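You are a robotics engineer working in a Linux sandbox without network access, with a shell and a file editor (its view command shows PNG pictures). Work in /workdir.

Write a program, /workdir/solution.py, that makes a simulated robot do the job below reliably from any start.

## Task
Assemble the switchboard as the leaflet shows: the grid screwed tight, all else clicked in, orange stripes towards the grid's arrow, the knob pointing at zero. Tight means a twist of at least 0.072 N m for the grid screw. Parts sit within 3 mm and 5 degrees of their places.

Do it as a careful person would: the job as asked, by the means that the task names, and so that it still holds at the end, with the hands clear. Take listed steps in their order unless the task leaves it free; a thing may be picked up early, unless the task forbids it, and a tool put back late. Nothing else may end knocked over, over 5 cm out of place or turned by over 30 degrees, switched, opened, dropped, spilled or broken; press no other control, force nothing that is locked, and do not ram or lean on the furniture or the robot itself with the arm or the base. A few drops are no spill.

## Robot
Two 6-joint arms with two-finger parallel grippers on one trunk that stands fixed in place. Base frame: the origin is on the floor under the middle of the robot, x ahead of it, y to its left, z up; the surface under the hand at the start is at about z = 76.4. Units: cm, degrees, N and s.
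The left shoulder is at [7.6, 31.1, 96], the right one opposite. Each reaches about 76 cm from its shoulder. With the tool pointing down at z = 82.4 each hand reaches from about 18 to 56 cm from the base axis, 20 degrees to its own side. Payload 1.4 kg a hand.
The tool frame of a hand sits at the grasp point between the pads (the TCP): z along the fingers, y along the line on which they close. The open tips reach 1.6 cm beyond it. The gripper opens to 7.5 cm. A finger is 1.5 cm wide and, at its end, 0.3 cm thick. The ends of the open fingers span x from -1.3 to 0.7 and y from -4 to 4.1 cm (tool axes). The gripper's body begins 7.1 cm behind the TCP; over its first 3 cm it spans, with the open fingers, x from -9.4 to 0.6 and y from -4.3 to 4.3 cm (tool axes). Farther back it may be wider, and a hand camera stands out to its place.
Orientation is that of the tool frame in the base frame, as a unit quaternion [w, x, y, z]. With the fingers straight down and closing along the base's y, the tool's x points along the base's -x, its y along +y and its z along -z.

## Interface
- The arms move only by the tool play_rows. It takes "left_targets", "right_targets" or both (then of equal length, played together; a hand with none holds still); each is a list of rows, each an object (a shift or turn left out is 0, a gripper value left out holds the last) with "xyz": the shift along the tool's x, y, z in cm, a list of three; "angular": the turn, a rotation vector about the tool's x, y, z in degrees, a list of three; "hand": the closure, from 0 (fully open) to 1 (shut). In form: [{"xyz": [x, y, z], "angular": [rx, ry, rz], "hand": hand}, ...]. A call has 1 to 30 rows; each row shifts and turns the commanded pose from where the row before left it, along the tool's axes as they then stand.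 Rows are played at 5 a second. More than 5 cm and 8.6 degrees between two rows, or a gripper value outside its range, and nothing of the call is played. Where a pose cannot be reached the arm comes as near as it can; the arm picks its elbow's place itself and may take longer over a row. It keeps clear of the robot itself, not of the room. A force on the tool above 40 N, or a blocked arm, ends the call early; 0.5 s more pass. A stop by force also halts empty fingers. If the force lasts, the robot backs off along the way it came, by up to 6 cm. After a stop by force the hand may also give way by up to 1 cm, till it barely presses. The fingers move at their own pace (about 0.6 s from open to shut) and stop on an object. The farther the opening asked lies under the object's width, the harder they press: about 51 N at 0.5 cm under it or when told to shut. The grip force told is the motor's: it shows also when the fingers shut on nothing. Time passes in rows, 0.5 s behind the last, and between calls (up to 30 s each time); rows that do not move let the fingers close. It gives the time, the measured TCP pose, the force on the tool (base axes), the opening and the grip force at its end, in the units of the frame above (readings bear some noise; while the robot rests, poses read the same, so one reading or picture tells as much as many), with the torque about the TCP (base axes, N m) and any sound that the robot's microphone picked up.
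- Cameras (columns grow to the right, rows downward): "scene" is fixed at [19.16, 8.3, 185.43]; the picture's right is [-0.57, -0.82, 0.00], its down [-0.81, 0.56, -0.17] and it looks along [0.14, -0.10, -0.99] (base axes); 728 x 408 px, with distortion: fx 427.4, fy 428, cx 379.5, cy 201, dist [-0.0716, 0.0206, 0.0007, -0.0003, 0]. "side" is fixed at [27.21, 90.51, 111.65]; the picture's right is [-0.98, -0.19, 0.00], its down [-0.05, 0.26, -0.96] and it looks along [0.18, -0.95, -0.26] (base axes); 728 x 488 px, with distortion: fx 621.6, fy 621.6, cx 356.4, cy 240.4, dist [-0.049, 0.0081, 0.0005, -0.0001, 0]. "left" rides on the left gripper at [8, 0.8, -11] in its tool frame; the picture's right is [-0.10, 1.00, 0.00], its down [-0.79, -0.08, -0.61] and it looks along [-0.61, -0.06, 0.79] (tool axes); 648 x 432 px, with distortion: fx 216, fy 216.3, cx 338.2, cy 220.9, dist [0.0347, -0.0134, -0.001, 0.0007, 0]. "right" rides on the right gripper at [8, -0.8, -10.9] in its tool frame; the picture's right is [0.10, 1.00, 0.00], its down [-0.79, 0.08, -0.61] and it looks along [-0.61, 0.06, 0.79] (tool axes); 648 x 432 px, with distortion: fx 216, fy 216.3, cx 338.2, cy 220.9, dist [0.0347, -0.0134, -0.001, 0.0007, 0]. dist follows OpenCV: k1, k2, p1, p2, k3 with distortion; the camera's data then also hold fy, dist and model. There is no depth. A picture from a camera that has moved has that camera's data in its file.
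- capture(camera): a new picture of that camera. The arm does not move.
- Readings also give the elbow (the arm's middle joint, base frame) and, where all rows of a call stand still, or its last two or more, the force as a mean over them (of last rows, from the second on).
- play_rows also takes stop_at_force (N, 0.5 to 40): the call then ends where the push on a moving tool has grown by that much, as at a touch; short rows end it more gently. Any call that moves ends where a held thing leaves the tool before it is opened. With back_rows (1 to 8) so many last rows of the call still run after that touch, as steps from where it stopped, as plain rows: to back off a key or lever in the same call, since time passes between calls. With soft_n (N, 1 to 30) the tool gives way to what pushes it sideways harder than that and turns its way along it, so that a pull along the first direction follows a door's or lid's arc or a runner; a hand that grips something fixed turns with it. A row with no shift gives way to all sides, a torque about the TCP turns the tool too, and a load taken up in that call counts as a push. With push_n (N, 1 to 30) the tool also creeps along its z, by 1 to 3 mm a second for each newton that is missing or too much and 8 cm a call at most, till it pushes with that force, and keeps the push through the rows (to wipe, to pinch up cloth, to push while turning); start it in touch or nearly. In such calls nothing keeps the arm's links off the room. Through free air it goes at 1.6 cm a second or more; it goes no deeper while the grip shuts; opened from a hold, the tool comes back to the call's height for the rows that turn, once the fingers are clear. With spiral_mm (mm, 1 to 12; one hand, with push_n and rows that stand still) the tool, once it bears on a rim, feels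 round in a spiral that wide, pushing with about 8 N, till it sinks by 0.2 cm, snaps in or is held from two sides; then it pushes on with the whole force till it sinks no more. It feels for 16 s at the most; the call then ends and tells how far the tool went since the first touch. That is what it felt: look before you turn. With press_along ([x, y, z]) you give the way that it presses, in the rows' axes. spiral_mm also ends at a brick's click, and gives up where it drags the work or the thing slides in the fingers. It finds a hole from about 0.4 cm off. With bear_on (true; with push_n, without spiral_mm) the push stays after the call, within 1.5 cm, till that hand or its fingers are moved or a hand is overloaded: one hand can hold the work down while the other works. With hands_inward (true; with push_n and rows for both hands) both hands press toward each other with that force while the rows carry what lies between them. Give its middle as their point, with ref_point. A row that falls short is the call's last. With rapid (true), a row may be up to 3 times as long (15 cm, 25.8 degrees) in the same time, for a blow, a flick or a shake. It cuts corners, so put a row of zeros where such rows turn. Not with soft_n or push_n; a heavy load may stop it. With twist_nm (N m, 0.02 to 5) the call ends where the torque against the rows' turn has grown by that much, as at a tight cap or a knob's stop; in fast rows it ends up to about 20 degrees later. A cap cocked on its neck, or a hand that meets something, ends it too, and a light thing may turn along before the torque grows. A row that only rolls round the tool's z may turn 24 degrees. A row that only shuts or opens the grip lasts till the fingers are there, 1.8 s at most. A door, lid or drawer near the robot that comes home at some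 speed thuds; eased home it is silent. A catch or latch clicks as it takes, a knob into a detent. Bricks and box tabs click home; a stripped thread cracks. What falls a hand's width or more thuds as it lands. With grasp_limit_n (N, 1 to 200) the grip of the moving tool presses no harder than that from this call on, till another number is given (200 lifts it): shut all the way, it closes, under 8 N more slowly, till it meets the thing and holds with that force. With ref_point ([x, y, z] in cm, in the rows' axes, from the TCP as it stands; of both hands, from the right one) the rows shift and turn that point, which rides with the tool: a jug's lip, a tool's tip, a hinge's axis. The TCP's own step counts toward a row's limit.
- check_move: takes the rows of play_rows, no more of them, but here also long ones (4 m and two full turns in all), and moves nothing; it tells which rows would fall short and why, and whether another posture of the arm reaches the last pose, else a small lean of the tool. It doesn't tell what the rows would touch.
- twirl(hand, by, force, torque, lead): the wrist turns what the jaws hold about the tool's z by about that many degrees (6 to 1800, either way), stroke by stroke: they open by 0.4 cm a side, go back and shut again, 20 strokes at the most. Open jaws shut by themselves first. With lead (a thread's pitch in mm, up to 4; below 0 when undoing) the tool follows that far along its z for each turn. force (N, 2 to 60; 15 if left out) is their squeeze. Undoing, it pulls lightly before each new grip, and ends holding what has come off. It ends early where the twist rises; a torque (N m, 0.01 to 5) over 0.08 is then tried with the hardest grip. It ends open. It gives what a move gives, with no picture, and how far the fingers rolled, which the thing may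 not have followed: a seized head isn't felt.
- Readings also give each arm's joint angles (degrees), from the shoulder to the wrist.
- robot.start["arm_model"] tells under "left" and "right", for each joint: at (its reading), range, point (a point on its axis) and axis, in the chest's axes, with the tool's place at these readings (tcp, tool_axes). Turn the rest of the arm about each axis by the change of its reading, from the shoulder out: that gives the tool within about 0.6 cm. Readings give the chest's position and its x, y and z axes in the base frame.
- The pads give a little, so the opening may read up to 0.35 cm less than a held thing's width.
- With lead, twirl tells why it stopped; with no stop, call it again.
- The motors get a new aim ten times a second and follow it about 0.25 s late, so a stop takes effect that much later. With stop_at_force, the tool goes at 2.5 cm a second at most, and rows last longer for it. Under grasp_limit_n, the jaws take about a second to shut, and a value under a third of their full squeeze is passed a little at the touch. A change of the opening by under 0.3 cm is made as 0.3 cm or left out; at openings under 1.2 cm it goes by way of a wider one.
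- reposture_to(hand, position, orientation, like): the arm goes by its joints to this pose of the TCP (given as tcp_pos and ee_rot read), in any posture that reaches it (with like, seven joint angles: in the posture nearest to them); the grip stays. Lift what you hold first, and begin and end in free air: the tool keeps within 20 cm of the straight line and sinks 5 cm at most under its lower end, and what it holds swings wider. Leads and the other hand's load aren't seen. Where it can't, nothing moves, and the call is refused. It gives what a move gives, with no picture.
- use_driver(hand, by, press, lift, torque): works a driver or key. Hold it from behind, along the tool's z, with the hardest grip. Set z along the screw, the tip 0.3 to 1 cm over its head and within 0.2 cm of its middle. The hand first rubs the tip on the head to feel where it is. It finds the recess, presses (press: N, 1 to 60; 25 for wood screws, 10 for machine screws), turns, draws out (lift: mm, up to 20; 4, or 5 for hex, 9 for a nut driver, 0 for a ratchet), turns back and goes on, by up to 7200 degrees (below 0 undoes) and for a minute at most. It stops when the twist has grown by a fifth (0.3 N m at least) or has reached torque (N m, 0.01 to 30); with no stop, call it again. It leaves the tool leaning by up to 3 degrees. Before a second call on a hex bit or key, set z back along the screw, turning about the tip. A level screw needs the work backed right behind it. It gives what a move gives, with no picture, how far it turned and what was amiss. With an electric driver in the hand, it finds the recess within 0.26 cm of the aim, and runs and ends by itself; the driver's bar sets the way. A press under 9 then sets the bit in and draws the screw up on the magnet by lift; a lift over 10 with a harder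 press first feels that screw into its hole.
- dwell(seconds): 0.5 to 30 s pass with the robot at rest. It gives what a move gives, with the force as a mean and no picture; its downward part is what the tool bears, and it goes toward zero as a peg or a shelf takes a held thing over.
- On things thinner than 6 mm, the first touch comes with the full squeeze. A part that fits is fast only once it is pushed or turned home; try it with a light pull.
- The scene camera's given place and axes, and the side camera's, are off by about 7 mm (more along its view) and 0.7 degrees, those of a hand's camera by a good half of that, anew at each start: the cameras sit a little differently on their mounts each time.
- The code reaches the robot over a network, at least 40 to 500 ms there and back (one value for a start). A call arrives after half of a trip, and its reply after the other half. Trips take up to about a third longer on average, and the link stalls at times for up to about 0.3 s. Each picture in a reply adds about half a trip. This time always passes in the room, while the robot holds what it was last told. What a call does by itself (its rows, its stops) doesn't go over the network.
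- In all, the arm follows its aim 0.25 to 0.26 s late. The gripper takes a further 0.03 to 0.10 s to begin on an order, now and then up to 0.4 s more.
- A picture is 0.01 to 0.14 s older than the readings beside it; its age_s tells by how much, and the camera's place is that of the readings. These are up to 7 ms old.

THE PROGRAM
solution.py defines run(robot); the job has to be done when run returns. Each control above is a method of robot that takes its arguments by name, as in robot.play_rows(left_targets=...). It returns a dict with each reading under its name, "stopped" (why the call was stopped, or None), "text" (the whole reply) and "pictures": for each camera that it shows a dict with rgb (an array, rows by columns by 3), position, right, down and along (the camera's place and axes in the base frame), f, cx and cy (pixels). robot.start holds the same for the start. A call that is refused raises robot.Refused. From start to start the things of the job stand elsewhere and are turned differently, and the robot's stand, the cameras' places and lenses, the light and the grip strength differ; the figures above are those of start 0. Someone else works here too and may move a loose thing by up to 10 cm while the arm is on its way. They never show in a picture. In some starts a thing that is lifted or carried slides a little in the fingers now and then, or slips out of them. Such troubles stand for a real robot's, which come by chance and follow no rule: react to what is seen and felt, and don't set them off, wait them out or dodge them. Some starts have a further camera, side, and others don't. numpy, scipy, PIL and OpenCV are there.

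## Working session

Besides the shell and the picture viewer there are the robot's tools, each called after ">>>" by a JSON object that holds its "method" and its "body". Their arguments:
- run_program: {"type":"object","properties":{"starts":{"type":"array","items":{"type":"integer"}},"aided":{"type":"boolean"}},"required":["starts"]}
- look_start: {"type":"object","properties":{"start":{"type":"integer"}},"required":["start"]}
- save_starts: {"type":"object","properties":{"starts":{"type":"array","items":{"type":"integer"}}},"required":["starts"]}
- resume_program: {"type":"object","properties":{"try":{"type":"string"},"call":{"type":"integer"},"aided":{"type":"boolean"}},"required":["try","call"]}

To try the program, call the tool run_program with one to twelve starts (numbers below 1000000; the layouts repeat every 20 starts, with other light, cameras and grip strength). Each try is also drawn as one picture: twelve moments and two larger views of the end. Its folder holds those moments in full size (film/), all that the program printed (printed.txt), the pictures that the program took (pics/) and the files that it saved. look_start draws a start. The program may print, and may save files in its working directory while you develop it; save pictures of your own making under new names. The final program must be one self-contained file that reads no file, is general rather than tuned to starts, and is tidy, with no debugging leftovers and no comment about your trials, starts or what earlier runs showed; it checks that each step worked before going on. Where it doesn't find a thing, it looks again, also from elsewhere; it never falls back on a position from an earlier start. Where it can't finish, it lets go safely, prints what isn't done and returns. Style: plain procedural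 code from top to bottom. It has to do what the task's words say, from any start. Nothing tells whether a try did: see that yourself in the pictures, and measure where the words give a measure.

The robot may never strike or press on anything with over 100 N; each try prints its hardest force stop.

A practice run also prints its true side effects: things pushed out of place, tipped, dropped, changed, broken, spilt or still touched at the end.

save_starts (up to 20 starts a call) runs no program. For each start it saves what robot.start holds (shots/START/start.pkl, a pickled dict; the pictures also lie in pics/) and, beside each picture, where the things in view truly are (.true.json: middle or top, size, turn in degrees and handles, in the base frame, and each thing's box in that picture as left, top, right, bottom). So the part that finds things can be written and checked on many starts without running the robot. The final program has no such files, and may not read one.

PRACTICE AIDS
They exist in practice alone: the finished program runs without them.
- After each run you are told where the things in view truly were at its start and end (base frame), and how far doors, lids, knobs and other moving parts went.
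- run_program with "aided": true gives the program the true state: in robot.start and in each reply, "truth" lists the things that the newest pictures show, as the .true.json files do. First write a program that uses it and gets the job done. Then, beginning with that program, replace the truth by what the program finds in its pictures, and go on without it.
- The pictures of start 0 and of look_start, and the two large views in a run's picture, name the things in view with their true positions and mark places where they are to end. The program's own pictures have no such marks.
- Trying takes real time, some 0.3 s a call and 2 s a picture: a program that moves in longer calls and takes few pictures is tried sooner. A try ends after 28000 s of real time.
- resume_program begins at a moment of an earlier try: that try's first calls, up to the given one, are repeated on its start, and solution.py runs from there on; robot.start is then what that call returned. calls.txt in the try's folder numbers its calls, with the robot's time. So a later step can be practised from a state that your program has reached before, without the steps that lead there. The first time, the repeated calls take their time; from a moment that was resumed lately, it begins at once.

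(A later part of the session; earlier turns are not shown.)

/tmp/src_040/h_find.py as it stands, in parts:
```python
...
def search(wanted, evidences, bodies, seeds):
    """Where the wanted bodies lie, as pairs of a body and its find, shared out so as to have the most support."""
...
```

```bash
cd /workdir; ./sec 040 20 screw 1; ls -d runs/040*; ./fn clearance; grep -n "screw" src/b_models.py
```

```text
runs/040_start10
runs/040_start11
runs/040_start12
runs/040_start13
runs/040_start14
runs/040_start16
runs/040_start17
runs/040_start18
runs/040_start22
runs/040_start5
runs/040_start6
runs/040_start7
def clearance(hand, tools, opening, bodies, load=None, most=1.5):
    """For each tool pose, the least gap between the hand with its load and the bodies, less the berth."""
    points, berth = hand_points(hand, opening)
    if load is not None:
        carried = carry(load.grip, along_edges(load.shape.pieces, 2.5)[::1 + len(load.shape.pieces) // 4])
        points, berth = np.vstack([points, carried]), np.r_[berth, np.zeros(len(carried))]
    least = []
    for batch in np.array_split(tools, 1 + len(tools) // 200):
        placed = points @ np.swapaxes(batch[:, :3, :3], 1, 2) + batch[:, None, :3, 3]
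        least.append((gaps(placed.reshape(-1, 3), bodies, most).reshape(len(batch), -1) - berth).min(1))
    return np.concatenate(least)

78:        screw=solid(disc(0, 0, D['cr'], D['cz'], D['ct'], "steel"), disc(0, 0, D['cs'], 0, D['cz'], "steel")),awk: fatal: cannot open file `/workdir/runs/040_start20/log.txt' for reading: No such file or directory
```

```bash
cd /workdir; for s in 5 7 13; do ./sec 040 $s screw 1 | grep -v refit; echo; done; grep -n "^D *=" -A6 src/b_models.py; sed -n '/^def feel_tip/,/^def line_up/p;/^def lower_in/,/^def pressing_pose/p' /tmp/src_040/k_work.py
```

```text
c162 FIT screw
c164 . p48 r ind:46/0.0 MISSED indicator 
c166 inspect True screw[59.7, -14.6, 77.6] yaw 119 tilt 73 TRUE d[-0.02 -0.07 0.01] yaw 81 tilt 78
c166 plan right HOME cost 2.8 tilt 46 hold 28 w0.8 open 1.7 pad [0.52 1.42] away [0. 0. 3.5]
c177 take True w 0.77 g 55.6 slip [-0.01 0. -0.05 0. 0.09 -0.] TRUE d[0.05 0.16 -0.18] yaw 83 tilt 78
c180 . p52 r ind:86/0.0 MISSED indicator 
c183 press 4 False F [-1. 0. 2.] h 0.82
c184 felt TRUE d[-0.13 0.13 -0.04] yaw -104 tilt 4
c186 . p53 r ind:63/0.0 MISSED indicator 
c186 line_up True off [0.02 -0.02 1.12 0.21 0.44 0.16] TRUE d[-0.02 0.03 -0.] yaw -104 tilt 5
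c191 press 4 False F [-1. 0. 3.] h 0.13
c193 put_home True off [-0. -0. 0. 0. 0. -0.] TRUE d[-0.13 0.1 0.02] yaw -103 tilt 0
c193 FIT screw -> True cpu 51

c81 FIT screw
c85 inspect True screw[59.6, 2.5, 78.2] yaw -0 tilt 0 TRUE d[-0.04 0.06 -0.] yaw 0 tilt 0
c85 plan left HOME cost 2.8 tilt 32 hold 32 w0.8 open 2.4 pad [0.1 1.08] away [0. 0. 3.5]
c94 take True w 0.78 g 56.4 slip [-0.02 0. -0.03 0. -0.16 0.] TRUE d[-0.12 0.15 -0.22] yaw 0 tilt 3
c99 press 4 False F [-1. 0. 3.] h 0.77
c100 felt TRUE d[-0.16 -0.03 -0.05] yaw -15 tilt 3
c102 afresh fuse [-0.05 -0.06 -0.04 0.13 -0.1 4.28] 81/0.69
c104 line_up True off [0.05 -0.09 1.26 -0.28 -0.26 -0.02] TRUE d[-0.04 -0. -0.05] yaw -15 tilt 3
c107 press 4 False F [-1. 1. 4.] h 0.15
c109 put_home True off [0. 0. 0. -0. -0. -0.] TRUE d[0.01 -0.09 0.01] yaw -15 tilt 0
c109 FIT screw -> True cpu 40

c91 FIT screw
c94 . p35 r ind:37/0.3 MISSED indicator 
c97 afresh fuse [-0.1 0.03 0. -0.66 -2.49 -0.98] 66/0.57
c97 inspect True screw[63.1, -6.6, 78.1] yaw -0 tilt 0 TRUE d[-0.01 0.01 0.02] yaw 0 tilt 0
c97 plan right HOME cost 3.6 tilt 36 hold 36 w0.8 open 2.4 pad [0.1 1.08] away [0. 0. 3.5]
c104 take True w 0.78 g 52.0 slip [0.09 0. -0.04 0. 0.07 0.] TRUE d[-0.03 0.03 -0.07] yaw 1 tilt 1
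c109 press 4 False F [-1. -0. 3.] h 0.73
c110 felt TRUE d[-0.11 0.09 -0.09] yaw 31 tilt 2
c116 line_up True off [-0. -0.01 1.16 0.16 0.2 0.06] TRUE d[-0.07 -0.04 -0.06] yaw 31 tilt 1
c121 press 4 False F [-1. -1. 4.] h 0.09
c123 put_home True off [-0. -0. 0. -0. 0. 0.] TRUE d[-0.11 -0.05 -0.] yaw 31 tilt 0
c123 FIT screw -> True cpu 37

7:D = dict(bx=7.75, by=9.35, bz=3.6, bw=0.35, bf=0.3, bl=0.6, blz=3.1, py=7.8, pr=0.65, pz=3.1, pz0=1.6, ph=0.26,
8-         gx=7.3, gy=8.9, gt=0.52, hx=0.65, hy=5.0, hz=1.28, r0=1.86, r1=5.94, sy=6.4, dv=0.1, pitch=2.6, gh=0.335, gpy=7.8, a0=6.38, a1=7.15, ay=0.75,
9-         mbx=2.05, mby=0.1, mbz=1.43, mz=2.7, mx=2.3, my=1.24, mwy=2.55,
10-         plx=8.11, ply=9.72, pt=1.7, pr0=1.49, pr1=6.26, pwy=6.6, phx=0.7, phy=5.95, pth=0.43, pz2=2.62,
11-         rx=2.0, ry=1.1, rz1=3.27, rz0=2.7, ox0=1.2, ox1=1.8, oy=0.75, ot=0.05,
12-         ix=1.2, iy=0.76, iz=3.07, fx=1.52, fy=0.76, fz=3.12, s0=1.05, s0r=0.37, s1x=-0.88, s1y=0.98, s1r=0.26,
13-         shr=0.3, shz=3.6, sx0=1.68, sx1=2.15, sy0=0.7, sy1=2.22, kr=1.35, kz=1.4, k0=0.2, k1=1.16, kw=0.11,
def feel_tip(screw, plan):
    """Touch the grid beside the hole with a screw's tip, which tells how far it stands out of the fingers."""
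    hand = plan.hand
    slide(hand, shifted(tool_of(hand), screw.base.pose[:3, 0]))
    press(hand, 4)
    screw.pose = shifted(screw.pose, np.clip(ENTRIES["screw"][0] - height_over_seat(screw, plan), -0.6, 0.6) * UP)
    screw.grip = inv(tool_of(hand)) @ screw.pose
    slide(hand, shifted(tool_of(hand), 0.8 * UP))


def line_up(part, plan):
def lower_in(part, plan):
    """Lower a part lightly into its seat. Where it stands on the rim, lift it and try a little to each side,
    since sliding it would drag the box along. Tells whether it has entered."""
    hand, (entry, inside) = plan.hand, ENTRIES[part.kind]
    for tap in TAPS:
        above = over_seat(part, plan, entry + 0.3 if part.kind != "plate" else 1.1)
        above = shifted(above, turn((0, 0, yaw_of(above))) @ tap)
        if not settle(hand, above, 0.07, 3) or let_fall(hand):
            return False
        slide(hand, shifted(above, -0.45 * UP), step=0.25)
        press(hand, 4, 1.6)
        height = height_over_seat(part, plan)
        if height < inside:
            return True
        inside = max(inside, min(height, entry + 0.3) - 0.3)
        slide(hand, shifted(tool_of(hand), 0.5 * UP))
    if part.kind == "screw":
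        press(hand, 4, 1.6)
        press(hand, 8, spiral_mm=4)
    return part.kind == "screw" and height_over_seat(part, plan) < inside


def pressing_pose(hand, place):
```

```bash
cd /workdir; for r in 040 043; do echo $r; for d in runs/${r}_start*; do sed -n '/FIT screw/,$p' $d/log.txt | sed '/FIT rocker/q' | grep -E 'line_up' | sed -E 's/.*line_up (T|F)[a-z]+ off/\1/; s/ +/ /g' | awk '{print}' | head -3 ; done | cut -c1-110; done
```

```text
040
T [-0.03 -0.02 1.21 0.04 0.07 0.17] TRUE d[ 0.13 0.02 -0.1 ] yaw 59 tilt 4
T [-0.07 0.06 1.21 -0.05 0.05 0.19] TRUE d[ 0.07 0.02 -0.12] yaw 61 tilt 3
T [-0.02 0.04 1.2 0.26 0.18 0.08] TRUE d[ 0.01 0.05 -0.12] yaw 62 tilt 3
T [-0.03 -0.01 1.13 0.27 0.17 -0.31] TRUE d[-0.07 0.11 0. ] yaw 27 tilt 10
F [ 0.25 0.21 -2.7 6.33 -17.68 16.17] TRUE d[12.84 -3.87 -0.65] yaw -112 tilt 78
T [-0.1 -0.1 1.03 0.06 0.21 -0.14] TRUE d[ 0.01 0.06 -0.02] yaw 136 tilt 2
T [ 0.02 0.01 1.12 -0.15 -0.1 -0.27] TRUE d[ 0.07 -0.03 0.09] yaw -15 tilt 1
T [-0. -0.01 1.16 0.16 0.2 0.06] TRUE d[-0.07 -0.04 -0.06] yaw 31 tilt 1
T [ 0.03 -0.03 1.17 0.18 0.07 0. ] TRUE d[0.09 0.13 0. ] yaw 14 tilt 3
F [-0.07 0.17 3.88 0.74 0.44 0.38] 
T [ 0.02 -0.01 1.17 0.23 0.18 0.13] TRUE d[ 0.07 0.04 -0.04] yaw -22 tilt 2
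T [0. 0.1 1.07 0.21 0.08 0.17] TRUE d[-0.07 -0.01 0. ] yaw 123 tilt 4
T [-0.01 -0.09 1.2 -0.34 0.13 -0.06] TRUE d[-0.15 -0.04 0.02] yaw -72 tilt 4
T [ 0.05 0.11 1.24 0.21 0.06 -0.21] TRUE d[0.09 0.04 0.04] yaw 16 tilt 2
T [-0.07 0.09 1.14 0.21 0.01 0. ] TRUE d[-0.03 -0.04 0.08] yaw -148 tilt 7
T [-0.04 -0.08 1.1 -0.05 0.05 0.12] TRUE d[-0.06 0.04 -0.09] yaw -165 tilt 4
T [-0.08 0.04 1.16 -0.09 0.01 0.06] TRUE d[ 0.08 -0.07 -0.03] yaw -148 tilt 1
T [-0.01 -0.05 1.05 0.04 0.06 -0.11] TRUE d[ 0.04 0.03 -0.03] yaw 1 tilt 1
T [-0. 0.12 1.17 0.14 0.04 0.09] TRUE d[-0.09 -0.02 -0.07] yaw -12 tilt 12
T [ 0.02 -0.02 1.12 0.21 0.44 0.16] TRUE d[-0.02 0.03 -0. ] yaw -104 tilt 5
T [-0.03 0.13 1.14 0.34 0.03 0.11] TRUE d[ 0.06 -0.03 -0.02] yaw 1 tilt 1
T [-0.02 0.11 1.16 0.19 -0.01 -0.28] TRUE d[-0.04 -0.04 0.04] yaw 29 tilt 0
T [ 0.05 -0.09 1.26 -0.28 -0.26 -0.02] TRUE d[-0.04 -0. -0.05] yaw -15 tilt 3
T [ 0.07 0. 1.21 0.25 -0.26 0.21] TRUE d[ 0.05 0.03 -0.02] yaw 16 tilt 2
043
F [ 0.33 0.09 1.43 0.28 -0.87 -0.11] TRUE d[ 0.19 -0.1 -0.71] yaw 31 tilt 2
F [-0. -0.1 1.13 -0.03 -0.41 -0.05] TRUE d[ 0.02 0.05 -0.44] yaw -152 tilt 3
F [ 0.05 -0.03 1.07 0. -0.22 -0.13] TRUE d[ 0.06 0.08 -0.48] yaw -150 tilt 3
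T [ 0.03 -0.02 1.09 -0.05 0.08 0.12] TRUE d[-0.02 0.07 -0.48] yaw 150 tilt 5
F [ 0.04 -0.14 3.88 -0.06 -0.29 -0.08] 
T [-0.1 0.05 1.07 -0.02 -0.02 0.4 ] TRUE d[ 0.01 -0.07 -0.26] yaw 150 tilt 3
F [-0. 0.03 1.11 0.05 -0.18 -0.05] TRUE d[ 0.01 0.06 -0.51] yaw -74 tilt 2
F [ 0.02 -0.02 1.13 -0.46 0. 0.05] TRUE d[-0.02 -0. -0.52] yaw -74 tilt 2
F [-0.05 -0.1 0.94 -0.1 0.07 -0.03] TRUE d[ 0.03 0.11 -0.54] yaw 30 tilt 4
F [-0.03 -0.07 1.14 -0.11 -0.02 -0.13] TRUE d[ 0.01 -0.01 -0.64] yaw -90 tilt 1
F [ 0.24 0.01 1.52 -0.07 -0.82 -0.19] TRUE d[ 0.03 0. -0.83] yaw -121 tilt 4
F [-0.02 0.08 1.01 0.22 -0.04 -0.18] TRUE d[ 0.02 0.02 -0.4 ] yaw 30 tilt 2
F [ 0.09 0.05 1.08 0.26 -0.11 0.02] TRUE d[ 0.02 -0.06 -0.48] yaw 30 tilt 2
F [-0.02 0.01 1.12 -0.01 0.2 0.15] TRUE d[-0.08 -0.01 -0.52] yaw 30 tilt 1
F [-0.12 0.04 0.9 0.32 0.53 -0.1 ] TRUE d[ 0.02 -0.06 -0.51] yaw 90 tilt 3
F [ 0.31 -0.11 1.34 -0.34 -0.71 -0.12] TRUE d[-0.07 0.18 -0.64] yaw 100 tilt 6
F [ 0.06 -0.01 1.04 0.09 -0.02 0.11] TRUE d[-0.09 0.06 -0.44] yaw 93 tilt 2
F [-0. -0.01 1.09 0.03 -0.07 0.05] TRUE d[ 0.01 0.07 -0.48] yaw -118 tilt 5
F [-0.08 -0.01 1.02 -0.04 0.09 -0.04] TRUE d[-0.02 0.03 -0.52] yaw -119 tilt 2
T [-0.05 -0.12 1.06 0.08 -0.02 -0.04] TRUE d[-0.06 0.03 -0.37] yaw -117 tilt 1
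F [ 0.15 -0.05 1.18 0.09 -0.57 -0.12] TRUE d[-0.02 -0.02 -0.47] yaw 60 tilt 3
F [ 0.19 -0.16 1.28 -0.47 -0.07 -0.24] TRUE d[ 0.03 0.08 -0.57] yaw 67 tilt 3
F [-0.09 0.05 0.91 0.01 0.31 -0.04] TRUE d[ 0.06 -0.04 -0.29] yaw 61 tilt 2
T [-0.03 -0.02 1.03 0.1 0.24 0.13] TRUE d[-0.08 0.02 -0.1 ] yaw -69 tilt 5
F [-0.14 -0.01 0.95 0.02 0.29 -0.04] TRUE d[-0.02 -0.09 -0.44] yaw -1 tilt 0
T [-0.1 0.01 0.97 -0.15 0.18 -0.03] TRUE d[ 0.04 -0.11 -0.27] yaw -16 tilt 2
F [-0.11 -0.13 0.91 -0.04 0.15 0.06] TRUE d[-0.05 -0.02 -0.5 ] yaw -149 tilt 1
F [ 0.01 0.11 1.13 -0.07 -0.02 0.02] TRUE d[-0.11 -0. -0.41] yaw -153 tilt 5
F [-0.19 -0.12 0.85 0.12 0.52 -0.16] TRUE d[-0.01 -0.07 -0.53] yaw -149 tilt 3
F [-0. -0.12 1.1 -0.18 0.11 0.03] TRUE d[ 0.09 0.01 -0.49] yaw 167 tilt 4
F [-0.06 0.1 1.13 0.19 0.19 0.02] TRUE d[ 0.05 -0.03 -0.62] yaw 168 tilt 2
F [-0.1 0. 1.01 -0. 0.42 -0.11] TRUE d[ 0.09 -0.01 -0.59] yaw 79 tilt 1
F [ 0.03 -0.04 0.89 -0.18 -0.11 -0.3 ] TRUE d[-0.06 -0.02 -0.46] yaw -177 tilt 1
F [ 0.05 -0.09 1.12 -0.13 0.09 0.17] TRUE d[ 0.11 -0.07 -0.39] yaw -177 tilt 3
F [ 0.27 0.01 1.23 -0.62 -0.07 -0.76] TRUE d[ 0.03 -0.07 -0.52] yaw -178 tilt 4
```

```bash
cd /workdir; cat > dev/t90.py <<'E'
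import glob,re,numpy as np
R=[]
for d in sorted(glob.glob('/workdir/runs/043_start*')):
    h=None
    for l in open(d+'/log.txt'):
        m=re.search(r'sink 0.42 lev (\[.*\]) drift (\S+) bend (\S+) F (\S+) h (\S+)',l)
        if m: h=float(m[5]); F=float(m[4]); lev=m[1]
        m=re.search(r'line_up \w+ off .*TRUE d\[(.*)\] yaw \S+ tilt (\d+)',l)
        if m and h is not None:
            z=float(m[1].split()[2]); R.append((h,F,z,z+1.22-h,int(m[2]))); h=None
R=np.array(R); print(len(R))
for lo,hi in((0,.5),(.5,.6),(.6,.7),(.7,.8),(.8,.9),(.9,1.05),(1.05,2)):
    k=(R[:,0]>=lo)&(R[:,0]<hi)
    if k.any(): print(lo,hi,k.sum(),'F',R[k,1].mean().round(1),'fixed dz',R[k,3].mean().round(2),R[k,3].std().round(2),'tilt',R[k,4].mean().round(1),R[k,4].max())
E
python3 dev/t90.py; W=700 ./scr 043 29;  W=900 ./scr 043 36; L=40 X=refit ./sec 043 29 screw 1
```

```text
77
0 0.5 6 F 0.3 fixed dz 0.22 0.07 tilt 2.7 6.0
0.5 0.6 12 F 1.2 fixed dz 0.14 0.12 tilt 2.9 6.0
0.6 0.7 16 F 1.6 fixed dz 0.05 0.12 tilt 2.7 5.0
0.7 0.8 22 F 2.5 fixed dz 0.01 0.09 tilt 2.7 13.0
0.8 0.9 10 F 3.3 fixed dz -0.01 0.08 tilt 2.7 4.0
0.9 1.05 6 F 3.8 fixed dz -0.07 0.13 tilt 4.2 10.0
1.05 2 5 F 5.8 fixed dz -0.29 0.17 tilt 2.0 5.0
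== 29: Ps-t48-h84-0.52 Ps-t3-h76-0.15 PH-t48-h28-0.4 s42:0.70 LUF PH-t44-h32-0.52 s42:0.75 LUF PH-t49-h28-0.52 s42:0.81 LUT s38:0.47 s05:0.34 s38:0.71 s38:0.53 s05:0.34 s38:0.60 s05:0.34 s38:0.51 s05:0.53 s38:0.54 s05:0.33 s42:1.05 LUT s38:0.41 s05:0.41 s38:0.50 s05:0.39 s38:0.53 s05:0.36 s38:0.50 s05:0.37 s38:0.57 s05:0.62 s38:0.63 s42:1.13 LUT s38:0.33 s05:0.24 OUT[ 0.1 -0.01 -0.02] =>True | PH-t36-h36-0.1 takeX PH-t36-h36-0.1 takeX PH-t36-h36-0.1 takeX PH-t36-h36-0.1 takeX PH-t36-h36-0.1 takeX =>False | TITrue 
== 36: PH-t38-h16-0.52 PH-t38-h16-0.52 takeX Ps-t32-h92-0.52 Ps-t32-h92-0.52 Ps-t32-h92-0.52 takeX inspX inspX plan NONE plan NONE plan NONE inspX Ps-t16-h96-0.52 takeX Ps-t22-h100-0.4 takeX =>False | Ps-t18-h96-0.15 PH-t48-h28-0.4 takeX inspX Ps-t25-h100-0.4 PH-t47-h32-0.52 s42:0.84 LUF PH-t47-h32-0.52 s42:0.58 LUF PH-t47-h32-0.52 s42:0.72 LUF Ps-t7-h72-0.15 PH-t44-h36-0.52 s42:0.55 LUF =>False | 
c91 FIT screw
c96 inspect True screw[66.9, -3.3, 77.2] yaw 129 tilt 36 TRUE d[-0.04 -0.02 0.04] yaw 46 tilt 30
c96 plan right stage cost 11.4 tilt 48 hold 84 w0.8 open 2.4 pad [0.52 1.42] away [0. 0. 3.5] rest [35.98 -11.17 77.46] 78
c105 take True w 0.81 g 55.3 slip [-0.08 0. -0.06 0. -0.09 0.] TRUE d[0.57 -0.2 -0.05] yaw 46 tilt 30
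c111 set_down screw[35.6, -10.5, 77.6] yaw 121 tilt 78
c115 inspect True screw[35.3, -9.8, 77.6] yaw 169 tilt 79 TRUE d[-0.02 -0.06 0.04] yaw 166 tilt 78
c115 plan right stage cost 5.2 tilt 3 hold 76 w0.8 open 2.4 pad [0.15 1.35] away [0. 0. 3.5] rest [37.61 -11.07 77.46] 78
c117 afresh indicator [-0.2 0.01 -0.01 -0.09 -0.27 -0.74] 78/0.69
c117 afresh regulator [0.3 0.07 0.02 -0.08 0.13 -0.4] 55/0.86
c117 . p44 r roc:33/0.4 
c122 take True w 0.76 g 54.9 slip [0.05 0. -0.01 0. 0.14 -0.] TRUE d[-0.12 -0. 0.05] yaw 168 tilt 78
c128 set_down screw[37.1, -10.5, 77.6] yaw 134 tilt 78
c132 afresh regulator [-0.18 0.15 0.02 -0.09 -0.03 -0.69] 78/0.67
c132 inspect True screw[37.0, -10.3, 77.6] yaw 134 tilt 76 TRUE d[-0.07 -0.09 0.02] yaw 132 tilt 78
c132 plan left HOME cost 1.5 tilt 48 hold 28 w0.8 open 2.4 pad [0.4 1.22] away [0. 0. 3.5]
c135 afresh indicator [-0.19 -0.01 -0. -0. -0.03 0.2] 54/0.59
c137 afresh box [-0.19 0.14 0. -0. 0. 0.56] 159/0.72
c137 afresh board [-0.25 -0.01 -0. -0. -0. -0.01] 125/0.53
c142 take True w 0.76 g 54.7 slip [0.17 0. 0.01 0. 0.67 -0.] TRUE d[-0.16 0.34 -0.21] yaw 134 tilt 76
c147 sink 0.42 lev [0. 12. -0.] drift 0.09 bend 0.5 F 2 h 0.70
c148 felt TRUE d[-0.1 -0.13 -0.59] yaw -118 tilt 5
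c151 line_up False off [-0. -0.01 1.09 0.03 -0.07 0.05] TRUE d[0.01 0.07 -0.48] yaw -118 tilt 5
c151 put_home False off [-0. -0.01 1.09 0.22 -0.11 -104.95] TRUE d[0.01 0.07 -0.48] yaw -118 tilt 5
c157 set_down screw[35.6, 15.0, 77.6] yaw 110 tilt 78
c159 afresh indicator [0.27 0.23 -0.01 -0.01 0. -3.39] 53/0.67
c161 inspect True screw[35.4, 15.4, 77.5] yaw 115 tilt 76 TRUE d[0.01 -0.08 0.13] yaw 110 tilt 78
c161 plan left HOME cost 2.0 tilt 44 hold 32 w0.8 open 2.4 pad [0.52 1.42] away [0. 0. 3.5]
c168 take True w 0.76 g 55.2 slip [0.04 0. -0.03 0. -0.01 0.] TRUE d[-0.13 0.05 -0.02] yaw 109 tilt 78
c173 sink 0.42 lev [1. 13. -0.] drift 0.03 bend 0.5 F 3 h 0.75
c174 felt TRUE d[0.08 0.04 -0.61] yaw -118 tilt 2
c180 line_up False off [-0.08 -0.01 1.02 -0.04 0.09 -0.04] TRUE d[-0.02 0.03 -0.52] yaw -119 tilt 2
c180 put_home False off [-0.08 -0.01 1.02 -0.04 0.02 -105.04] TRUE d[-0.02 0.03 -0.52] yaw -119 tilt 2
c186 set_down screw[35.6, 15.0, 77.6] yaw 110 tilt 78
c190 inspect True screw[35.5, 15.2, 77.5] yaw 108 tilt 77 TRUE d[-0. -0.05 0.14] yaw 104 tilt 78
c190 plan left HOME cost 1.8 tilt 49 hold 28 w0.8 open 2.4 pad [0.52 1.42] away [0. 0. 3.5]
c197 take True w 0.76 g 54.7 slip [-0.06 0. 0.01 0. -0.03 0.] TRUE d[-0.06 0.01 -0.11] yaw 106 tilt 78
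c202 sink 0.42 lev [0. 12. -0.] drift 0.16 bend 0.7 F 3 h 0.81
c203 felt TRUE d[0.02 -0.15 -0.47] yaw -118 tilt 1
c207 line_up True off [-0.05 -0.12 1.06 0.08 -0.02 -0.04] TRUE d[-0.06 0.03 -0.37] yaw -117 tilt 1
c209 sink 0.38 lev [0. 13. -0.] drift 0.08 bend 0.1 F 1 h 0.47
```

```bash
cd /workdir; for d in runs/040_start*; do echo "== ${d##*start}: $(sed -n '/FIT screw/,$p' $d/log.txt | sed '/FIT rocker/q' | grep -E 'press 4|line_up|plan |FIT screw ->|take False|inspect False|put_home True|TIGHTEN ->' | sed -E 's/^ *[0-9]+ c[0-9]+ +//; s/press 4 .* h /p:/; s/line_up (T|F)(rue|alse) off.* tilt/LU\1/; s/plan (l|r)(eft|ight) (H|s)(OME|tage) cost ([0-9.]+) tilt ([0-9]+) hold ([0-9]+).*pad \[([^ ]*) .*/P\3-t\6-h\7-\8/; s/put_home True.*TRUE d/OUT/; s/ TRUE.*//; s/FIT screw -> (True|False).*/=>\1 |/; s/ yaw.*//; s/take False.*/takeX/; s/inspect False.*/inspX/; s/TIGHTEN -> (True|False).*/TI\1/' | tr '\n' ' ' | tr -s ' ' | cut -c1-420)"; done; grep -o "c[a-z]=[0-9.]*" src/b_models.py | tr '\n' ' '; sed -n '/^CONTACTS/,/^$/p' src/j_plan.py
```

```text
== 10: Ps-t41-h72-0.52 PH-t49-h32-0.52 p:0.68 LUT 4 p:0.50 p:0.49 p:0.47 p:0.49 p:0.48 p:0.46 p:0.51 p:0.83 LUT 3 p:0.45 p:0.48 p:0.78 p:0.80 p:0.81 p:0.81 p:0.80 p:0.80 LUT 3 p:0.53 p:0.53 p:0.49 p:0.49 p:0.51 p:0.51 p:0.51 PH-t49-h28-0.52 p:0.57 LUT 1 p:0.32 OUT[0.08 0.12 0.01] =>True | Ps-t15-h76-0.52 PH-t50-h28-0.52 p:0.75 LUT 0 p:0.33 OUT[-1. 15.7 0.02] =>True | TITrue TIFalse 
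== 11: PH-t20-h20-0.1 p:0.73 LUT 10 p:0.16 OUT[-0.1 -0.1 0.03] =>True | PH-t44-h36-0.52 takeX Ps-t34-h112-0.52 PH-t40-h40-0.52 LUF 78 inspX inspX =>False | TITrue 
== 12: Ps-t38-h116-0.52 PH-t49-h28-0.4 p:0.82 LUT 2 p:0.15 OUT[0.02 0.06 0.01] =>True | PH-t20-h20-0.1 p:0.69 LUT 1 p:0.08 OUT[-0.01 0.08 0.01] =>True | TITrue TITrue 
== 13: PH-t36-h36-0.1 p:0.73 LUT 1 p:0.09 OUT[-0.11 -0.05 -0. ] =>True | PH-t35-h0-0.1 takeX plan NONE Ps-t20-h56-0.52 takeX inspX inspX =>False | TITrue 
== 14: PH-t28-h28-0.1 p:0.70 LUT 3 p:0.76 p:0.15 OUT[ 0.02 -0.01 -0.02] =>True | PH-t32-h32-0.1 line_up False off [-0.07 0.17 3.88 0.74 0.44 0.38] p:0.69 LUT 2 p:0.21 OUT[-0.01 -0.08 0.03] =>True | TITrue TITrue 
== 16: Ps-t24-h100-0.15 PH-t49-h32-0.52 p:0.53 LUT 4 p:0.37 OUT[ 7.18 2.87 -3.42] =>True | Ps-t17-h92-0.15 takeX Ps-t21-h96-0.15 PH-t45-h32-0.52 p:0.72 LUT 4 p:0.19 OUT[-0.06 0.07 0.02] =>True | TIFalse TITrue 
== 17: PH-t20-h20-0.1 p:0.68 LUT 2 p:0.07 OUT[-0.1 -0.06 -0.02] =>True | PH-t16-h16-0.1 p:0.79 LUT 7 p:0.07 OUT[-0. -0.05 0.02] =>True | TITrue TITrue 
== 18: PH-t16-h16-0.1 p:0.70 LUT 4 p:0.17 OUT[0.1 0.06 0.01] =>True | PH-t20-h20-0.1 p:0.73 LUT 1 p:0.22 OUT[0.01 0.08 0.03] =>True | TITrue TITrue 
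== 22: PH-t20-h20-0.1 p:0.81 LUT 1 p:0.09 OUT[-0.2 -0.02 0.02] =>True | PH-t20-h20-0.1 p:0.68 LUT 12 p:0.16 OUT[ 0.01 0.1 -0.01] =>True | TITrue TITrue 
== 5: PH-t46-h28-0.52 p:0.82 LUT 5 p:0.13 OUT[-0.13 0.1 0.02] =>True | PH-t20-h20-0.1 p:0.78 LUT 1 p:0.17 OUT[-0.2 0.09 0.02] =>True | TITrue TITrue 
== 6: Ps-t43-h136-0.4 PH-t51-h28-0.52 p:0.69 LUT 0 p:0.23 OUT[0.05 0.06 0. ] =>True | plan NONE plan NONE plan NONE plan NONE plan NONE =>False | TITrue 
== 7: PH-t32-h32-0.1 p:0.77 LUT 3 p:0.15 OUT[ 0.01 -0.09 0.01] =>True | PH-t31-h32-0.1 p:0.71 LUT 2 p:0.18 OUT[ 0.01 0.03 -0.01] =>True | TITrue TITrue 
ch=2.6 cr=0.4 cz=1.2 cs=0.17 ct=1.6 CONTACTS = ((0.1, 1.08, 0), (-0.3, 1.08, 0.05), (0.15, 1.35, 0.2), (0.4, 1.22, 0.15), (-0.6, 0.98, 0.15),
            (0.52, 1.42, 0.5), (-0.33, 1.4, 0.5))
ROUND, EITHER_WAY = ("screw", "knob"), ("screw", "fuse", "indicator")
STAGING_COST, BENCH = 2.5, np.array([40.0, 0.0, 0.0])
```

```bash
cd /workdir; L=60 X=xxx ./sec 043 29 screw 2 | head -40;  L=26 ./sec 043 36 screw 1
```

```text
c299 FIT screw
c305 inspect True screw[63.3, -5.9, 78.1] yaw -0 tilt 0 TRUE d[-0. 0.01 0.01] yaw 2 tilt 0
c305 plan right HOME cost 3.6 tilt 36 hold 36 w0.8 open 2.4 pad [0.1 1.08] away [0. 0. 3.5]
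c307 afresh plate [-0.05 0.19 0. 0.07 0.05 -0.29] 130/0.99
c307 refit 0.62 cov 111 [0.03 0.15 0.08 -0.07 0.52 0.]
c309 refit 0.40 cov 114 [-0.06 0.01 -0.16 -0.25 0.81 0.03]
c309 sight FAILED screw None
c310 take False w 2.44 g 0.1 moved [0.03 0.15 0.08 -0.07 0.52 0.] TRUE d[-0.03 -0.05 0.01] yaw 2 tilt 0
c314 . p81 r box:75/0.4 
c314 inspect True screw[63.2, -5.8, 78.1] yaw 0 tilt 0 TRUE d[0.07 -0.01 0.04] yaw 2 tilt 0
c314 plan right HOME cost 3.7 tilt 36 hold 36 w0.8 open 2.4 pad [0.1 1.08] away [0. 0. 3.5]
c316 refit 0.60 cov 111 [0.09 -0.03 0.03 -0.05 0.64 0.]
c318 refit 0.45 cov 114 [-0.01 -0.01 -0.09 -0.22 0.68 0.04]
c318 sight FAILED screw None
c319 take False w 2.41 g 0.0 moved [0.09 -0.03 0.03 -0.05 0.64 0.] TRUE d[-0.01 -0.01 0.02] yaw 2 tilt 0
c324 inspect True screw[63.2, -5.9, 78.1] yaw 0 tilt 0 TRUE d[0.01 0.02 0.04] yaw 2 tilt 0
c324 plan right HOME cost 4.3 tilt 36 hold 36 w0.8 open 2.4 pad [0.1 1.08] away [0. 0. 3.5]
c326 refit 0.59 cov 112 [0.04 0.06 0.04 -0.1 0.56 0.]
c328 refit 0.37 cov 115 [-0.05 0.01 -0.14 -0.13 0.71 0.01]
c328 sight FAILED screw None
c329 take False w 2.38 g 0.0 moved [0.04 0.06 0.04 -0.1 0.56 0.] TRUE d[-0.02 -0.02 -0.] yaw 2 tilt 0
c333 . p89 r box:74/0.4 
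c333 inspect True screw[63.1, -5.8, 78.1] yaw 0 tilt 0 TRUE d[0.07 -0.03 0.05] yaw 2 tilt 0
c333 plan right HOME cost 3.7 tilt 36 hold 36 w0.8 open 2.4 pad [0.1 1.08] away [0. 0. 3.5]
c335 refit 0.60 cov 111 [0.09 -0.06 0.03 -0.12 0.62 0.]
c337 refit 0.48 cov 114 [-0.01 -0.01 -0.09 -0.38 0.67 0.05]
c337 sight FAILED screw None
c338 take False w 2.38 g 0.0 moved [0.1 -0.06 0.03 -0.12 0.62 0.] TRUE d[-0.01 0.01 0.02] yaw 2 tilt 0
c343 inspect True screw[63.2, -5.8, 78.1] yaw 0 tilt 0 TRUE d[0. 0.01 0.04] yaw 2 tilt 0
c343 plan right HOME cost 4.1 tilt 36 hold 36 w0.8 open 2.4 pad [0.1 1.08] away [0. 0. 3.5]
c345 refit 0.63 cov 112 [0.06 0.02 0.04 -0.01 0.59 0.]
c347 refit 0.38 cov 110 [0. 0.01 -0.07 0.25 0.78 -0.06]
c347 sight FAILED screw None
c348 take False w 2.44 g 0.0 moved [0.06 0.02 0.04 -0.01 0.59 0.] TRUE d[-0.08 0.08 -0.01] yaw 2 tilt 0
c348 FIT screw -> False cpu 120
c81 FIT screw
c85 inspect True screw[47.0, -9.6, 78.0] yaw 65 tilt 39 TRUE d[9.05 -11.36 -0.37] yaw 154 tilt 78
c85 plan left HOME cost 4.7 tilt 38 hold 16 w0.8 open 1.7 pad [0.52 1.42] away [0. 0. 3.5]
c85 plan left HOME cost 4.7 tilt 38 hold 16 w0.8 open 1.7 pad [0.52 1.42] away [0. 0. 3.5]
c89 refit 0.29 cov 11 [-0.01 -0.01 0. 0.02 0.01 -0.19]
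c91 refit 0.24 cov 5 [0.03 -0.04 0.03 -0. 0. -0.01]
c97 take False w 1.7 g 0.0 moved [-0. 0. 0. -0. -0. -0.] TRUE d[9.02 -11.4 -0.37] yaw 154 tilt 78
c102 inspect True screw[44.5, -9.3, 79.5] yaw 85 tilt 79 TRUE d[7.88 -14.21 -1.89] yaw -41 tilt 78
c102 plan right stage cost 7.6 tilt 32 hold 92 w0.8 open 2.4 pad [0.52 1.42] away [0. 0. 3.5] rest [37.73 8.58 77.45] 78
c102 plan right stage cost 7.6 tilt 32 hold 92 w0.8 open 2.4 pad [0.52 1.42] away [0. 0. 3.5] rest [37.73 8.58 77.45] 78
c102 plan right stage cost 7.6 tilt 32 hold 92 w0.8 open 2.4 pad [0.52 1.42] away [0. 0. 3.5] rest [37.73 8.58 77.45] 78
c105 refit 0.19 cov 147 [0.02 0.02 -0.02 0.34 -0.03 0.75]
c105 sight FAILED screw None
c106 take False w 2.39 g 0.1 moved [0. 0. -0. -0. -0. 0.] TRUE d[7.88 -14.21 -1.89] yaw -41 tilt 78
c110 inspect False screw[44.5, -9.3, 79.5] yaw 85 tilt 79 TRUE d[7.89 -14.18 -1.89] yaw -41 tilt 78
c110 seek screw
c114 seek -> True
c114 screw[37.9, -17.2, 78.2] yaw -156 tilt 83 TRUE d[14.55 -6.31 -0.6] yaw -41 tilt 78
c118 inspect False screw[37.9, -17.2, 78.2] yaw -156 tilt 83 TRUE d[14.55 -6.29 -0.6] yaw -41 tilt 78
c118 seek screw
c122 seek -> True
c122 screw[46.8, -1.2, 79.9] yaw 126 tilt 133 TRUE d[9.14 -19.81 -2.26] yaw 154 tilt 78
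c126 inspect True screw[47.1, -1.3, 78.1] yaw -71 tilt 114 TRUE d[8.89 -19.66 -0.42] yaw 154 tilt 78
c126 plan NONE
c126 plan NONE
c126 plan NONE
```

```bash
cd /workdir; sed -n '/^def finger/,/^$/p;/^def hand_points/,/^$/p;/^FINGER/,/^$/p' src/*.py
```

```text
FINGER_OUTLINE = np.array([(-3.6, 0, -2.78), (-2.88, 0, -1.6), (-1.74, 0, 0.17), (-1.05, 0, 0.94), (-0.44, 0, 1.61),
                           (0.58, 0.01, 1.62), (0.79, 0.19, 1.36), (0.81, 0.66, -1.4), (0.85, 1.87, -4.35)])

def finger_shape(side):
    tip = [(0.79, 0, 1.36), (0.6, 0, 1.62), (0.75, 0.18, 1.45), (-0.44, 0, 1.62), (-0.44, 0.18, 1.5), (-1.74, 0, 0.17)]
    waist = [(0.82, 0, -1.4), (0.82, 0.66, -1.4), (-2.75, 0, -1.4), (-2.75, 0.66, -1.4)]
    heel = [(x, y, z) for x in (0.9, -5.8) for y in (0, 2.75) for z in (-6.3, -7.9)]
    return solid(*[piece(np.multiply(points, (1, side, 1)), "black") for points in (tip + waist, waist + heel)])

FINGERS = [finger_shape(1), finger_shape(-1)]
PALM = solid(block(-9.6, 1.0, -5.0, 5.0, -9.5, -6.0, "black"), disc(-4.4, 0, 3.1, -20, -9.5, "black"))
LINK = solid(disc(0, 0, 6.0, -5, 30, "other", 8))

def finger_marks(view, width):
    """Points on the outlines of both fingers, and the picture's direction out of the finger at each."""
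    parts = [(a + (b - a) * share, b - a) for a, b in zip(FINGER_OUTLINE[:-1], FINGER_OUTLINE[1:])
             for share in np.linspace(0, 1, int(2.5 * norm(b - a)) + 4)[1:-1]]
    points, ways = np.transpose(parts, (1, 0, 2))
    sides = np.repeat([1, -1], len(points))[:, None]
    mirror = np.where([False, True, False], sides, 1)
    points, ways = np.tile(points + (0, width / 2, 0), (2, 1)) * mirror, np.tile(ways, (2, 1)) * mirror
    spots = project(view, points)
    along = unit(project(view, points + 0.02 * unit(ways)) - spots)
    return carry(inv(view.pose), points), spots, np.c_[along[:, 1], -along[:, 0]] * sides

FINGER_POINTS = np.vstack([along_edges(FINGERS[0].pieces[:1], 0.7), along_edges(FINGERS[0].pieces[1:], 2.0)])
PALM_POINTS = np.vstack([lattice(np.linspace(-9.6, 1, 7), np.linspace(-5, 5, 7), [-6.2]),
                         lattice((-9.6, -4.3, 1), (-5, 0, 5), [-10]), lattice((-8, -1), (-3.5, 3.5), (-14, -19))])
CAMERA_POINTS = lattice((-1.6, 0, 1.6), (-1.6, 0, 1.6), (0.2, -3.2))
HEADROOM = Record(shape=SHAPES["table"], pose=flat(0, 0, BOARD_Z + 4.7))

def hand_points(hand, opening):
    """Points all over the hand, and the berth that each wants: it grows away from the fingertips."""
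    finger = FINGER_POINTS + (0, opening / 2, 0)
    points = np.vstack([finger, finger * (1, -1, 1), PALM_POINTS, carry(hand.mount, CAMERA_POINTS)])
    return points, 0.055 * norm(points[:, [0, 2]] - (0, 1.6), axis=1) - 0.03
```

```bash
cd /workdir; cat src/i_look.py
```

```text
# ---------------------------------------------------------------- looking at things, and looking for them

LEVEL = np.array([1, 1, 0.1, 0.3, 0.3, 6])
SLIDE = np.array([0.8, 0.8, 0, 0, 0, 4])
SEATED = np.array([0.05, 0.05, 0.03, 0.3, 0.3, 0.5])
UNSEATED = np.array([0.12, 0.12, 0.25, 2, 2, 0.8])
SLIP = np.array([0.8, 0.04, 0.5, 1.5, 7, 1.5])
LOOKALIKES = (("rocker", "indicator", "fuse"), ("socket", "regulator"))
OVERVIEW = ((0, 4), (-2, 27), (-12, -8), (-8, -28), (8, -18))


def things_of(*kinds):
    return [thing for thing in world.things if thing.kind in kinds]


def find_board(views):
    """The pose of the rectangle of the board's size that is the most wood-coloured against its surroundings."""
    x, y = np.meshgrid(np.arange(-5, 95, 0.5), np.arange(-75, 75, 0.5), indexing="ij")
    points, yellows, counts = np.stack([x, y, np.full_like(x, BOARD_Z)], -1), 0, 0.2
    for view in views:
        colour, rays = np.log(sample(view.rgb, project(view, points)) + 6), points - view.pose[:3, 3]
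        shown, yellow = in_picture(view, carry(inv(view.pose), points)), colour[..., 1] - colour[..., 2]
        if len(views) > 1:
            shown &= (unit(rays)[..., 2] < -0.4) & (cast(view.robot, view.pose[:3, 3], rays.reshape(-1, 3))[0] > 1).reshape(x.shape)
        cloth = np.percentile(yellow[shown], 25) if len(views) == 1 else TONES[2 * PAINT["cloth"], 2]
        yellows, counts = yellows + shown * (np.clip(yellow - cloth, 0, 0.24) - 0.12), counts + shown
    x_near, y_near = np.meshgrid(*[np.arange(-46, 46.1, 0.5)] * 2, indexing="ij")
    best = []
    for yaw in np.arange(-20, 20.1, 0.5):
        along = np.stack([x_near, y_near], -1) @ turn((0, 0, yaw))[:2, :2]
        out = (np.abs(along) - SHAPES["board"].high[:2]).max(-1)
        mask = np.clip(-out, -0.5, 0.5) * np.where(out > -3, out < 2.5, 0.15)
        score = cv2.filter2D(np.float32(yellows / counts), -1, np.float32(mask), borderType=cv2.BORDER_CONSTANT)
        best.append((score.max(), x.ravel()[score.argmax()], y.ravel()[score.argmax()], BOARD_Z, yaw))
    score, *place = max(best)
    return flat(*place) if score > 25 else None


def found_share(view, group):
    """Fit a group of things to the picture: for each the count of edge points and the share of them that was found."""
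    return dict(zip(group, zip(*fit_things(view, group)))) if group else {}


def overall(shares):
    count, share = np.reshape(list(shares), (-1, 2)).T
    return count.sum(), count @ share / max(count.sum(), 1)


def fit_afresh(view, group):
    """Fit a group that shows poorly, as it is and as if it had slid more and more, and keep the best, or none.
    In the fingers a part slides sooner than it tips."""
    memory, outcomes, root = remember(), [], group[0]
    for slack in (0, 0.4, 1, 2.4)[:3 + (root.holder is not None)]:
        restore(memory)
        if root.holder is None:
            loosen(root, slack * (SLIDE if root.kind in ("board", "box") else 0.8 * LEVEL))
        else:
            loosen(root, SLIP * np.repeat((min(slack, 1), slack ** 2 / 6), 3))
        for part in group[1:]:
            loosen(part, 0.12 * slack * LEVEL)
        shares = found_share(view, group)
        outcomes.append((overall(shares.values())[1] - 0.13 * np.sqrt(slack), shares, remember()))
        if outcomes[-1][0] > 0.66:
            break
    score, shares, state = max(outcomes, key=lambda outcome: outcome[0])
    restore(state if score > 0.42 else memory)
    return shares if score > 0.42 else {thing: (count, 0) for thing, (count, _) in shares.items()}


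def agreement(view, groups):
    """The mean share of edges found, over the groups at rest that show well; None unless there are several."""
    counts = [overall(view.shares[thing] for thing in group) for group in groups if group[0].holder is None]
    shares = [share for count, share in counts if count >= 30]
    return np.mean(shares) if len(shares) > 1 else None


def doubt_arm(view, groups, memory):
    """Where most things show off their places at once, try whether the arm's error has been misjudged instead.

    Returns the state from before the picture, with more doubt of the arm if that explains the picture."""
    before, shares, after = agreement(view, groups), view.shares, remember()
    view.all_off = before is not None and before < 0.5
    for slack in (0.25, 0.6) if view.all_off else ():
        restore(memory)
        world.doubt[view.hand.slot, view.hand.slot] += np.diag((slack * ERROR_DOUBT) ** 2)
        doubtful, view.shares = remember(), found_share(view, list(shares))
        if (agreement(view, groups) or 0) > max(0.6, before + 0.2):
            return doubtful
    restore(after)
    view.shares = shares
    return memory


def refine(view, ignore=()):
    """Refine all poses by a picture. view.seen and view.missed list what showed as it should, and what did not."""
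    things = [thing for thing in scenery(ignore)[:-3]
              if thing.holder in (None, view.hand) and thing.kind not in ("driver", "screw")]
    groups = [[thing for thing in family(root) if thing in things] for root in things if root.host is None]
    for root, *_ in groups:
        loosen(root, 0.015 * LEVEL if root.holder is None else 0.06 * SLIP)
    memory, view.shares = remember(), found_share(view, things)
    memory = doubt_arm(view, groups, memory)
    counts = [overall(view.shares[thing] for thing in group) for group in groups]
    poor = [(count, group) for group, (count, share) in zip(groups, counts)
            if count >= 8 and share < 0.64 or any(view.shares[thing][0] > 150 and view.shares[thing][1] < 0.6 for thing in group)]
    if poor:
        restore(memory)
        view.shares.update(found_share(view, [thing for thing in things if not any(thing in group for _, group in poor)]))
    for count, group in sorted(poor, key=lambda each: -each[0]):
        if count >= 45 or group[0].holder is not None:
            view.shares.update(fit_afresh(view, group))
    view.seen = [thing for thing, (count, share) in view.shares.items() if count >= 8 and share > 0.38]
    view.missed = [thing for thing, (count, share) in view.shares.items() if count >= 30 and share <= 0.38]


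def look(hand, ignore=()):
    """Take a picture and refine by it. If all seems off, the arm may still have been settling: look once more."""
    view = take_view(hand)
    memory = remember()
    refine(view, ignore)
    if view.all_off:
        restore(memory)
        play(hand, [{}] * 3)
        view = take_view(hand)
        refine(view, ignore)
    return view


def look_at(point, distance, earlier=(), ignore=()):
    """Bring a camera to where it sees the point, unlike the earlier views if it can, and look."""
    lines, offers = [unit(point - view.pose[:3, 3]) for view in earlier], []
    for hand in world.hands:
        cost, tool = viewpoint(hand, point, distance, lines)
        cost += 0.8 * hand.parked + norm(point - hand.shoulder[:3, 3]) / 12 + 5 * (hand.held is not None)
        offers.append((cost, hand, tool))
    _, hand, tool = min(offers, key=lambda offer: offer[0])
    if tool is not None:
        travel(hand, tool, None if hand.held else FULL_OPENING)
    view = look(hand, ignore)
    balance(view)
    return view


def whole(thing):
    """A thing and all that sits in it, as one body."""
    parts = family(thing)
    shape = thing.shape if len(parts) == 1 else solid(*[
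        piece(carry(inv(thing.pose) @ part.pose, each.corners), list(PAINTS)[each.paint])
        for part in parts for each in part.shape.pieces])
    return Record(kind=thing.kind, shape=shape, thing=thing)


def take_find(thing, offer):
    """Box and plate look the same either way round; they count as facing the way they did."""
    flip = thing.kind in ("box", "plate") and offer.pose[:3, 0] @ thing.pose[:3, 0] < 0
    put(thing, offer.pose @ flat(0, 0, 0, 180 * flip), 0.7 * pose_doubts(offer))
    if thing.kind == "driver":
        thing.shape = offer.shape = DRIVER_WITH_BERTH


def find_in(views, things):
    """Search the pictures for those of the things that are lost, the large ones first."""
    fineness = dict(tones=[STEEL]) if things[0].kind == "screw" else dict(stride=2)
    evidences = [evidence(view, scenery(), **fineness) for view in views]
    for kinds in (["box"], ["grid"], ["plate"], ["driver"], sum(LOOKALIKES, ()), ["knob"], ["screw"]):
        wanted = [whole(thing) for thing in things if thing.lost and thing.kind in kinds]
        if wanted:
            seeds = [seed for seed in seeds_of(wanted, evidences, len(wanted) + 7)
                     if all(norm(seed[:2] - dud[:2]) > wanted[0].shape.radius for dud in wanted[0].thing.duds)]
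            for body, offer in search(wanted, evidences, scenery(), seeds):
                take_find(body.thing, offer)
                explain(evidences, offer)
    return not any(thing.lost and thing.kind != "driver" for thing in things)


def lose(thing):
    for part in family(thing):
        part.lost = True


def seek(things, near=None):
    """Look for things: round a point first, then all over the board, then from close by."""
    board, tiny = world.things[0], things[0].kind == "screw"
    for thing in things:
        lose(thing)
    tours = [([carry(board.pose, (*spot, 0)) for spot in OVERVIEW], 29)] * (not tiny)
    tours += [([carry(board.pose, (x, y, 0)) for y in ys], 20)
              for x, ys in ((14, (10, -6, -22)), (-2, (-30, -14, 2)), (-16, (2, -16, -34)), (6, (20, 34)), (-14, (34, 18)))]
    if near is not None:
        tours = [([near, near], 18 if tiny else 26)] * 2 + tours
    earlier = []
    for points, distance in tours:
        for point in points:
            earlier.append(look_at(point, distance, earlier if point is near else ()))
        if find_in(earlier[-max(len(points), 4):], things):
            return True
    return False


def inspect(thing):
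    """Look at a loose thing closely from two sides and settle how it lies. Tells whether it is there."""
    views, middle, body = [], middle_of(thing), whole(thing)
    for _ in range(2):
        views.append(look_at(middle, 14 + body.shape.radius, views, ignore=family(thing)))
    others, stride = scenery(family(thing)), 1 + (body.shape.radius > 6)
    evidences = [evidence(view, others, window_round(view, middle, body.shape.radius + 2.5), stride) for view in views]
    rivals = [Record(kind=kind, shape=SHAPES[kind]) for kinds in LOOKALIKES if thing.kind in kinds for kind in kinds]
    seeds = [seed for seed in seeds_of([body], evidences, 3 * (thing.kind == "screw")) if norm((seed - middle)[:2]) < 2.8]
    seed = min(seeds, key=lambda seed: norm(seed - middle), default=middle)
    offers = offers_at(seed, rivals or [body], evidences, others, [thing])
    best = max((offer for offer in offers if offer.kind == thing.kind), key=worth, default=None)
    if best is None or best.share < 0.45 and best.total < 1.5 * best.covered:
        return False
    if any(offer.kind != thing.kind and 0.93 * offer.total > best.total for offer in offers):
        return False
    take_find(thing, best)
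    return True


def sight(hand, part):
    """Look from where the hand is and refine the poses; tells whether the part shows about where it was thought."""
    world.view = view = look(hand)
    if part.kind != "screw":
        return part in view.seen
    balance(view)
    found = refit_screw(part, view)
    hidden, held = found.covered < 30, part.holder is not None
    if found.share > (0.65 if held else 0.5) and not hidden:
        part.pose, part.grip = found.pose, inv(tool_of(hand)) @ found.pose
    return found.share > 0.5 or hidden or held


def faces_right(part, view):
    """Whether the picture shows the part's markings where they are thought to be, rather than on another side."""
    balance(view)
    evidences = [evidence(view, scenery([part]), window_round(view, middle_of(part), part.shape.radius + 1))]
    totals = [exact_support(Record(shape=part.shape, pose=part.pose @ flat(0, 0, 0, yaw)), evidences)[0]
              for yaw in (0, *(range(20, 341, 20) if part.kind == "knob" else [180]))]
    return part.kind not in VARIANTS or totals[0] > max(totals[1:]) - 10


def learn_arm(hand, point):
    """Learn how a hand's camera sits, and from pictures of the box near the point how its arm is off."""
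    board, box = world.things[:2]
    views = []
    for distance in (25, 22, 24, 20, 26, 23):
        _, tool = viewpoint(hand, point, distance, [unit(point - view.pose[:3, 3]) for view in views])
        if tool is None or not travel(hand, tool, FULL_OPENING):
            continue
        hand.calibrated = hand.calibrated or calibrate_camera(hand)
        if box.lost:
            view = take_view(hand)
            balance(view)
            if find_in([view], [box]):
                put(box, flat(*box.pose[:2, 3], BOARD_Z, yaw_of(box.pose)), (2.5, 2.5, 0.02, 0.05, 0.05, 4))
                fit_things(view, [box])
        views.append(look(hand, [board]))
        if sum(box in view.seen for view in views) >= 3 and hand.calibrated:
            return True
    return False


def get_ready():
    """Find the board and the box, and get to know both arms. Tells whether that has worked."""
    for hand in world.hands:
        park(hand)
    frame = find_board([make_view(world.robot.capture(camera="scene")["pictures"]["scene"])])
    for hand in world.hands:
        if frame is None:
            travel(hand, pointing((42, 0.3 * hand.shoulder[1, 3], 112), 0, -15), FULL_OPENING)
            frame = find_board([take_view(hand)])
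    if frame is None:
        return False
    board, point = add_thing("board", frame, np.zeros(6)), carry(frame, (-5, 0, 0))
    for kind in ("box", "grid", "plate", "driver", "knob", "screw", "screw") + 3 * ("rocker",) + sum(LOOKALIKES, ()):
        add_thing(kind, frame, np.zeros(6)).lost = True
    for hand in sorted(world.hands, key=lambda hand: norm(hand.shoulder[:3, 3] - point)):
        if not learn_arm(hand, point) and not (find_box() and learn_arm(hand, middle_of(world.things[1]))):
            return False
    frame = find_board([look_at(carry(frame, (0, y, 0)), 29, ignore=[board]) for y in (-27, 0, 27)])
    put(board, board.pose if frame is None else frame, (0.6, 0.6, 0.01, 0.03, 0.03, 0.6))
    return True
```

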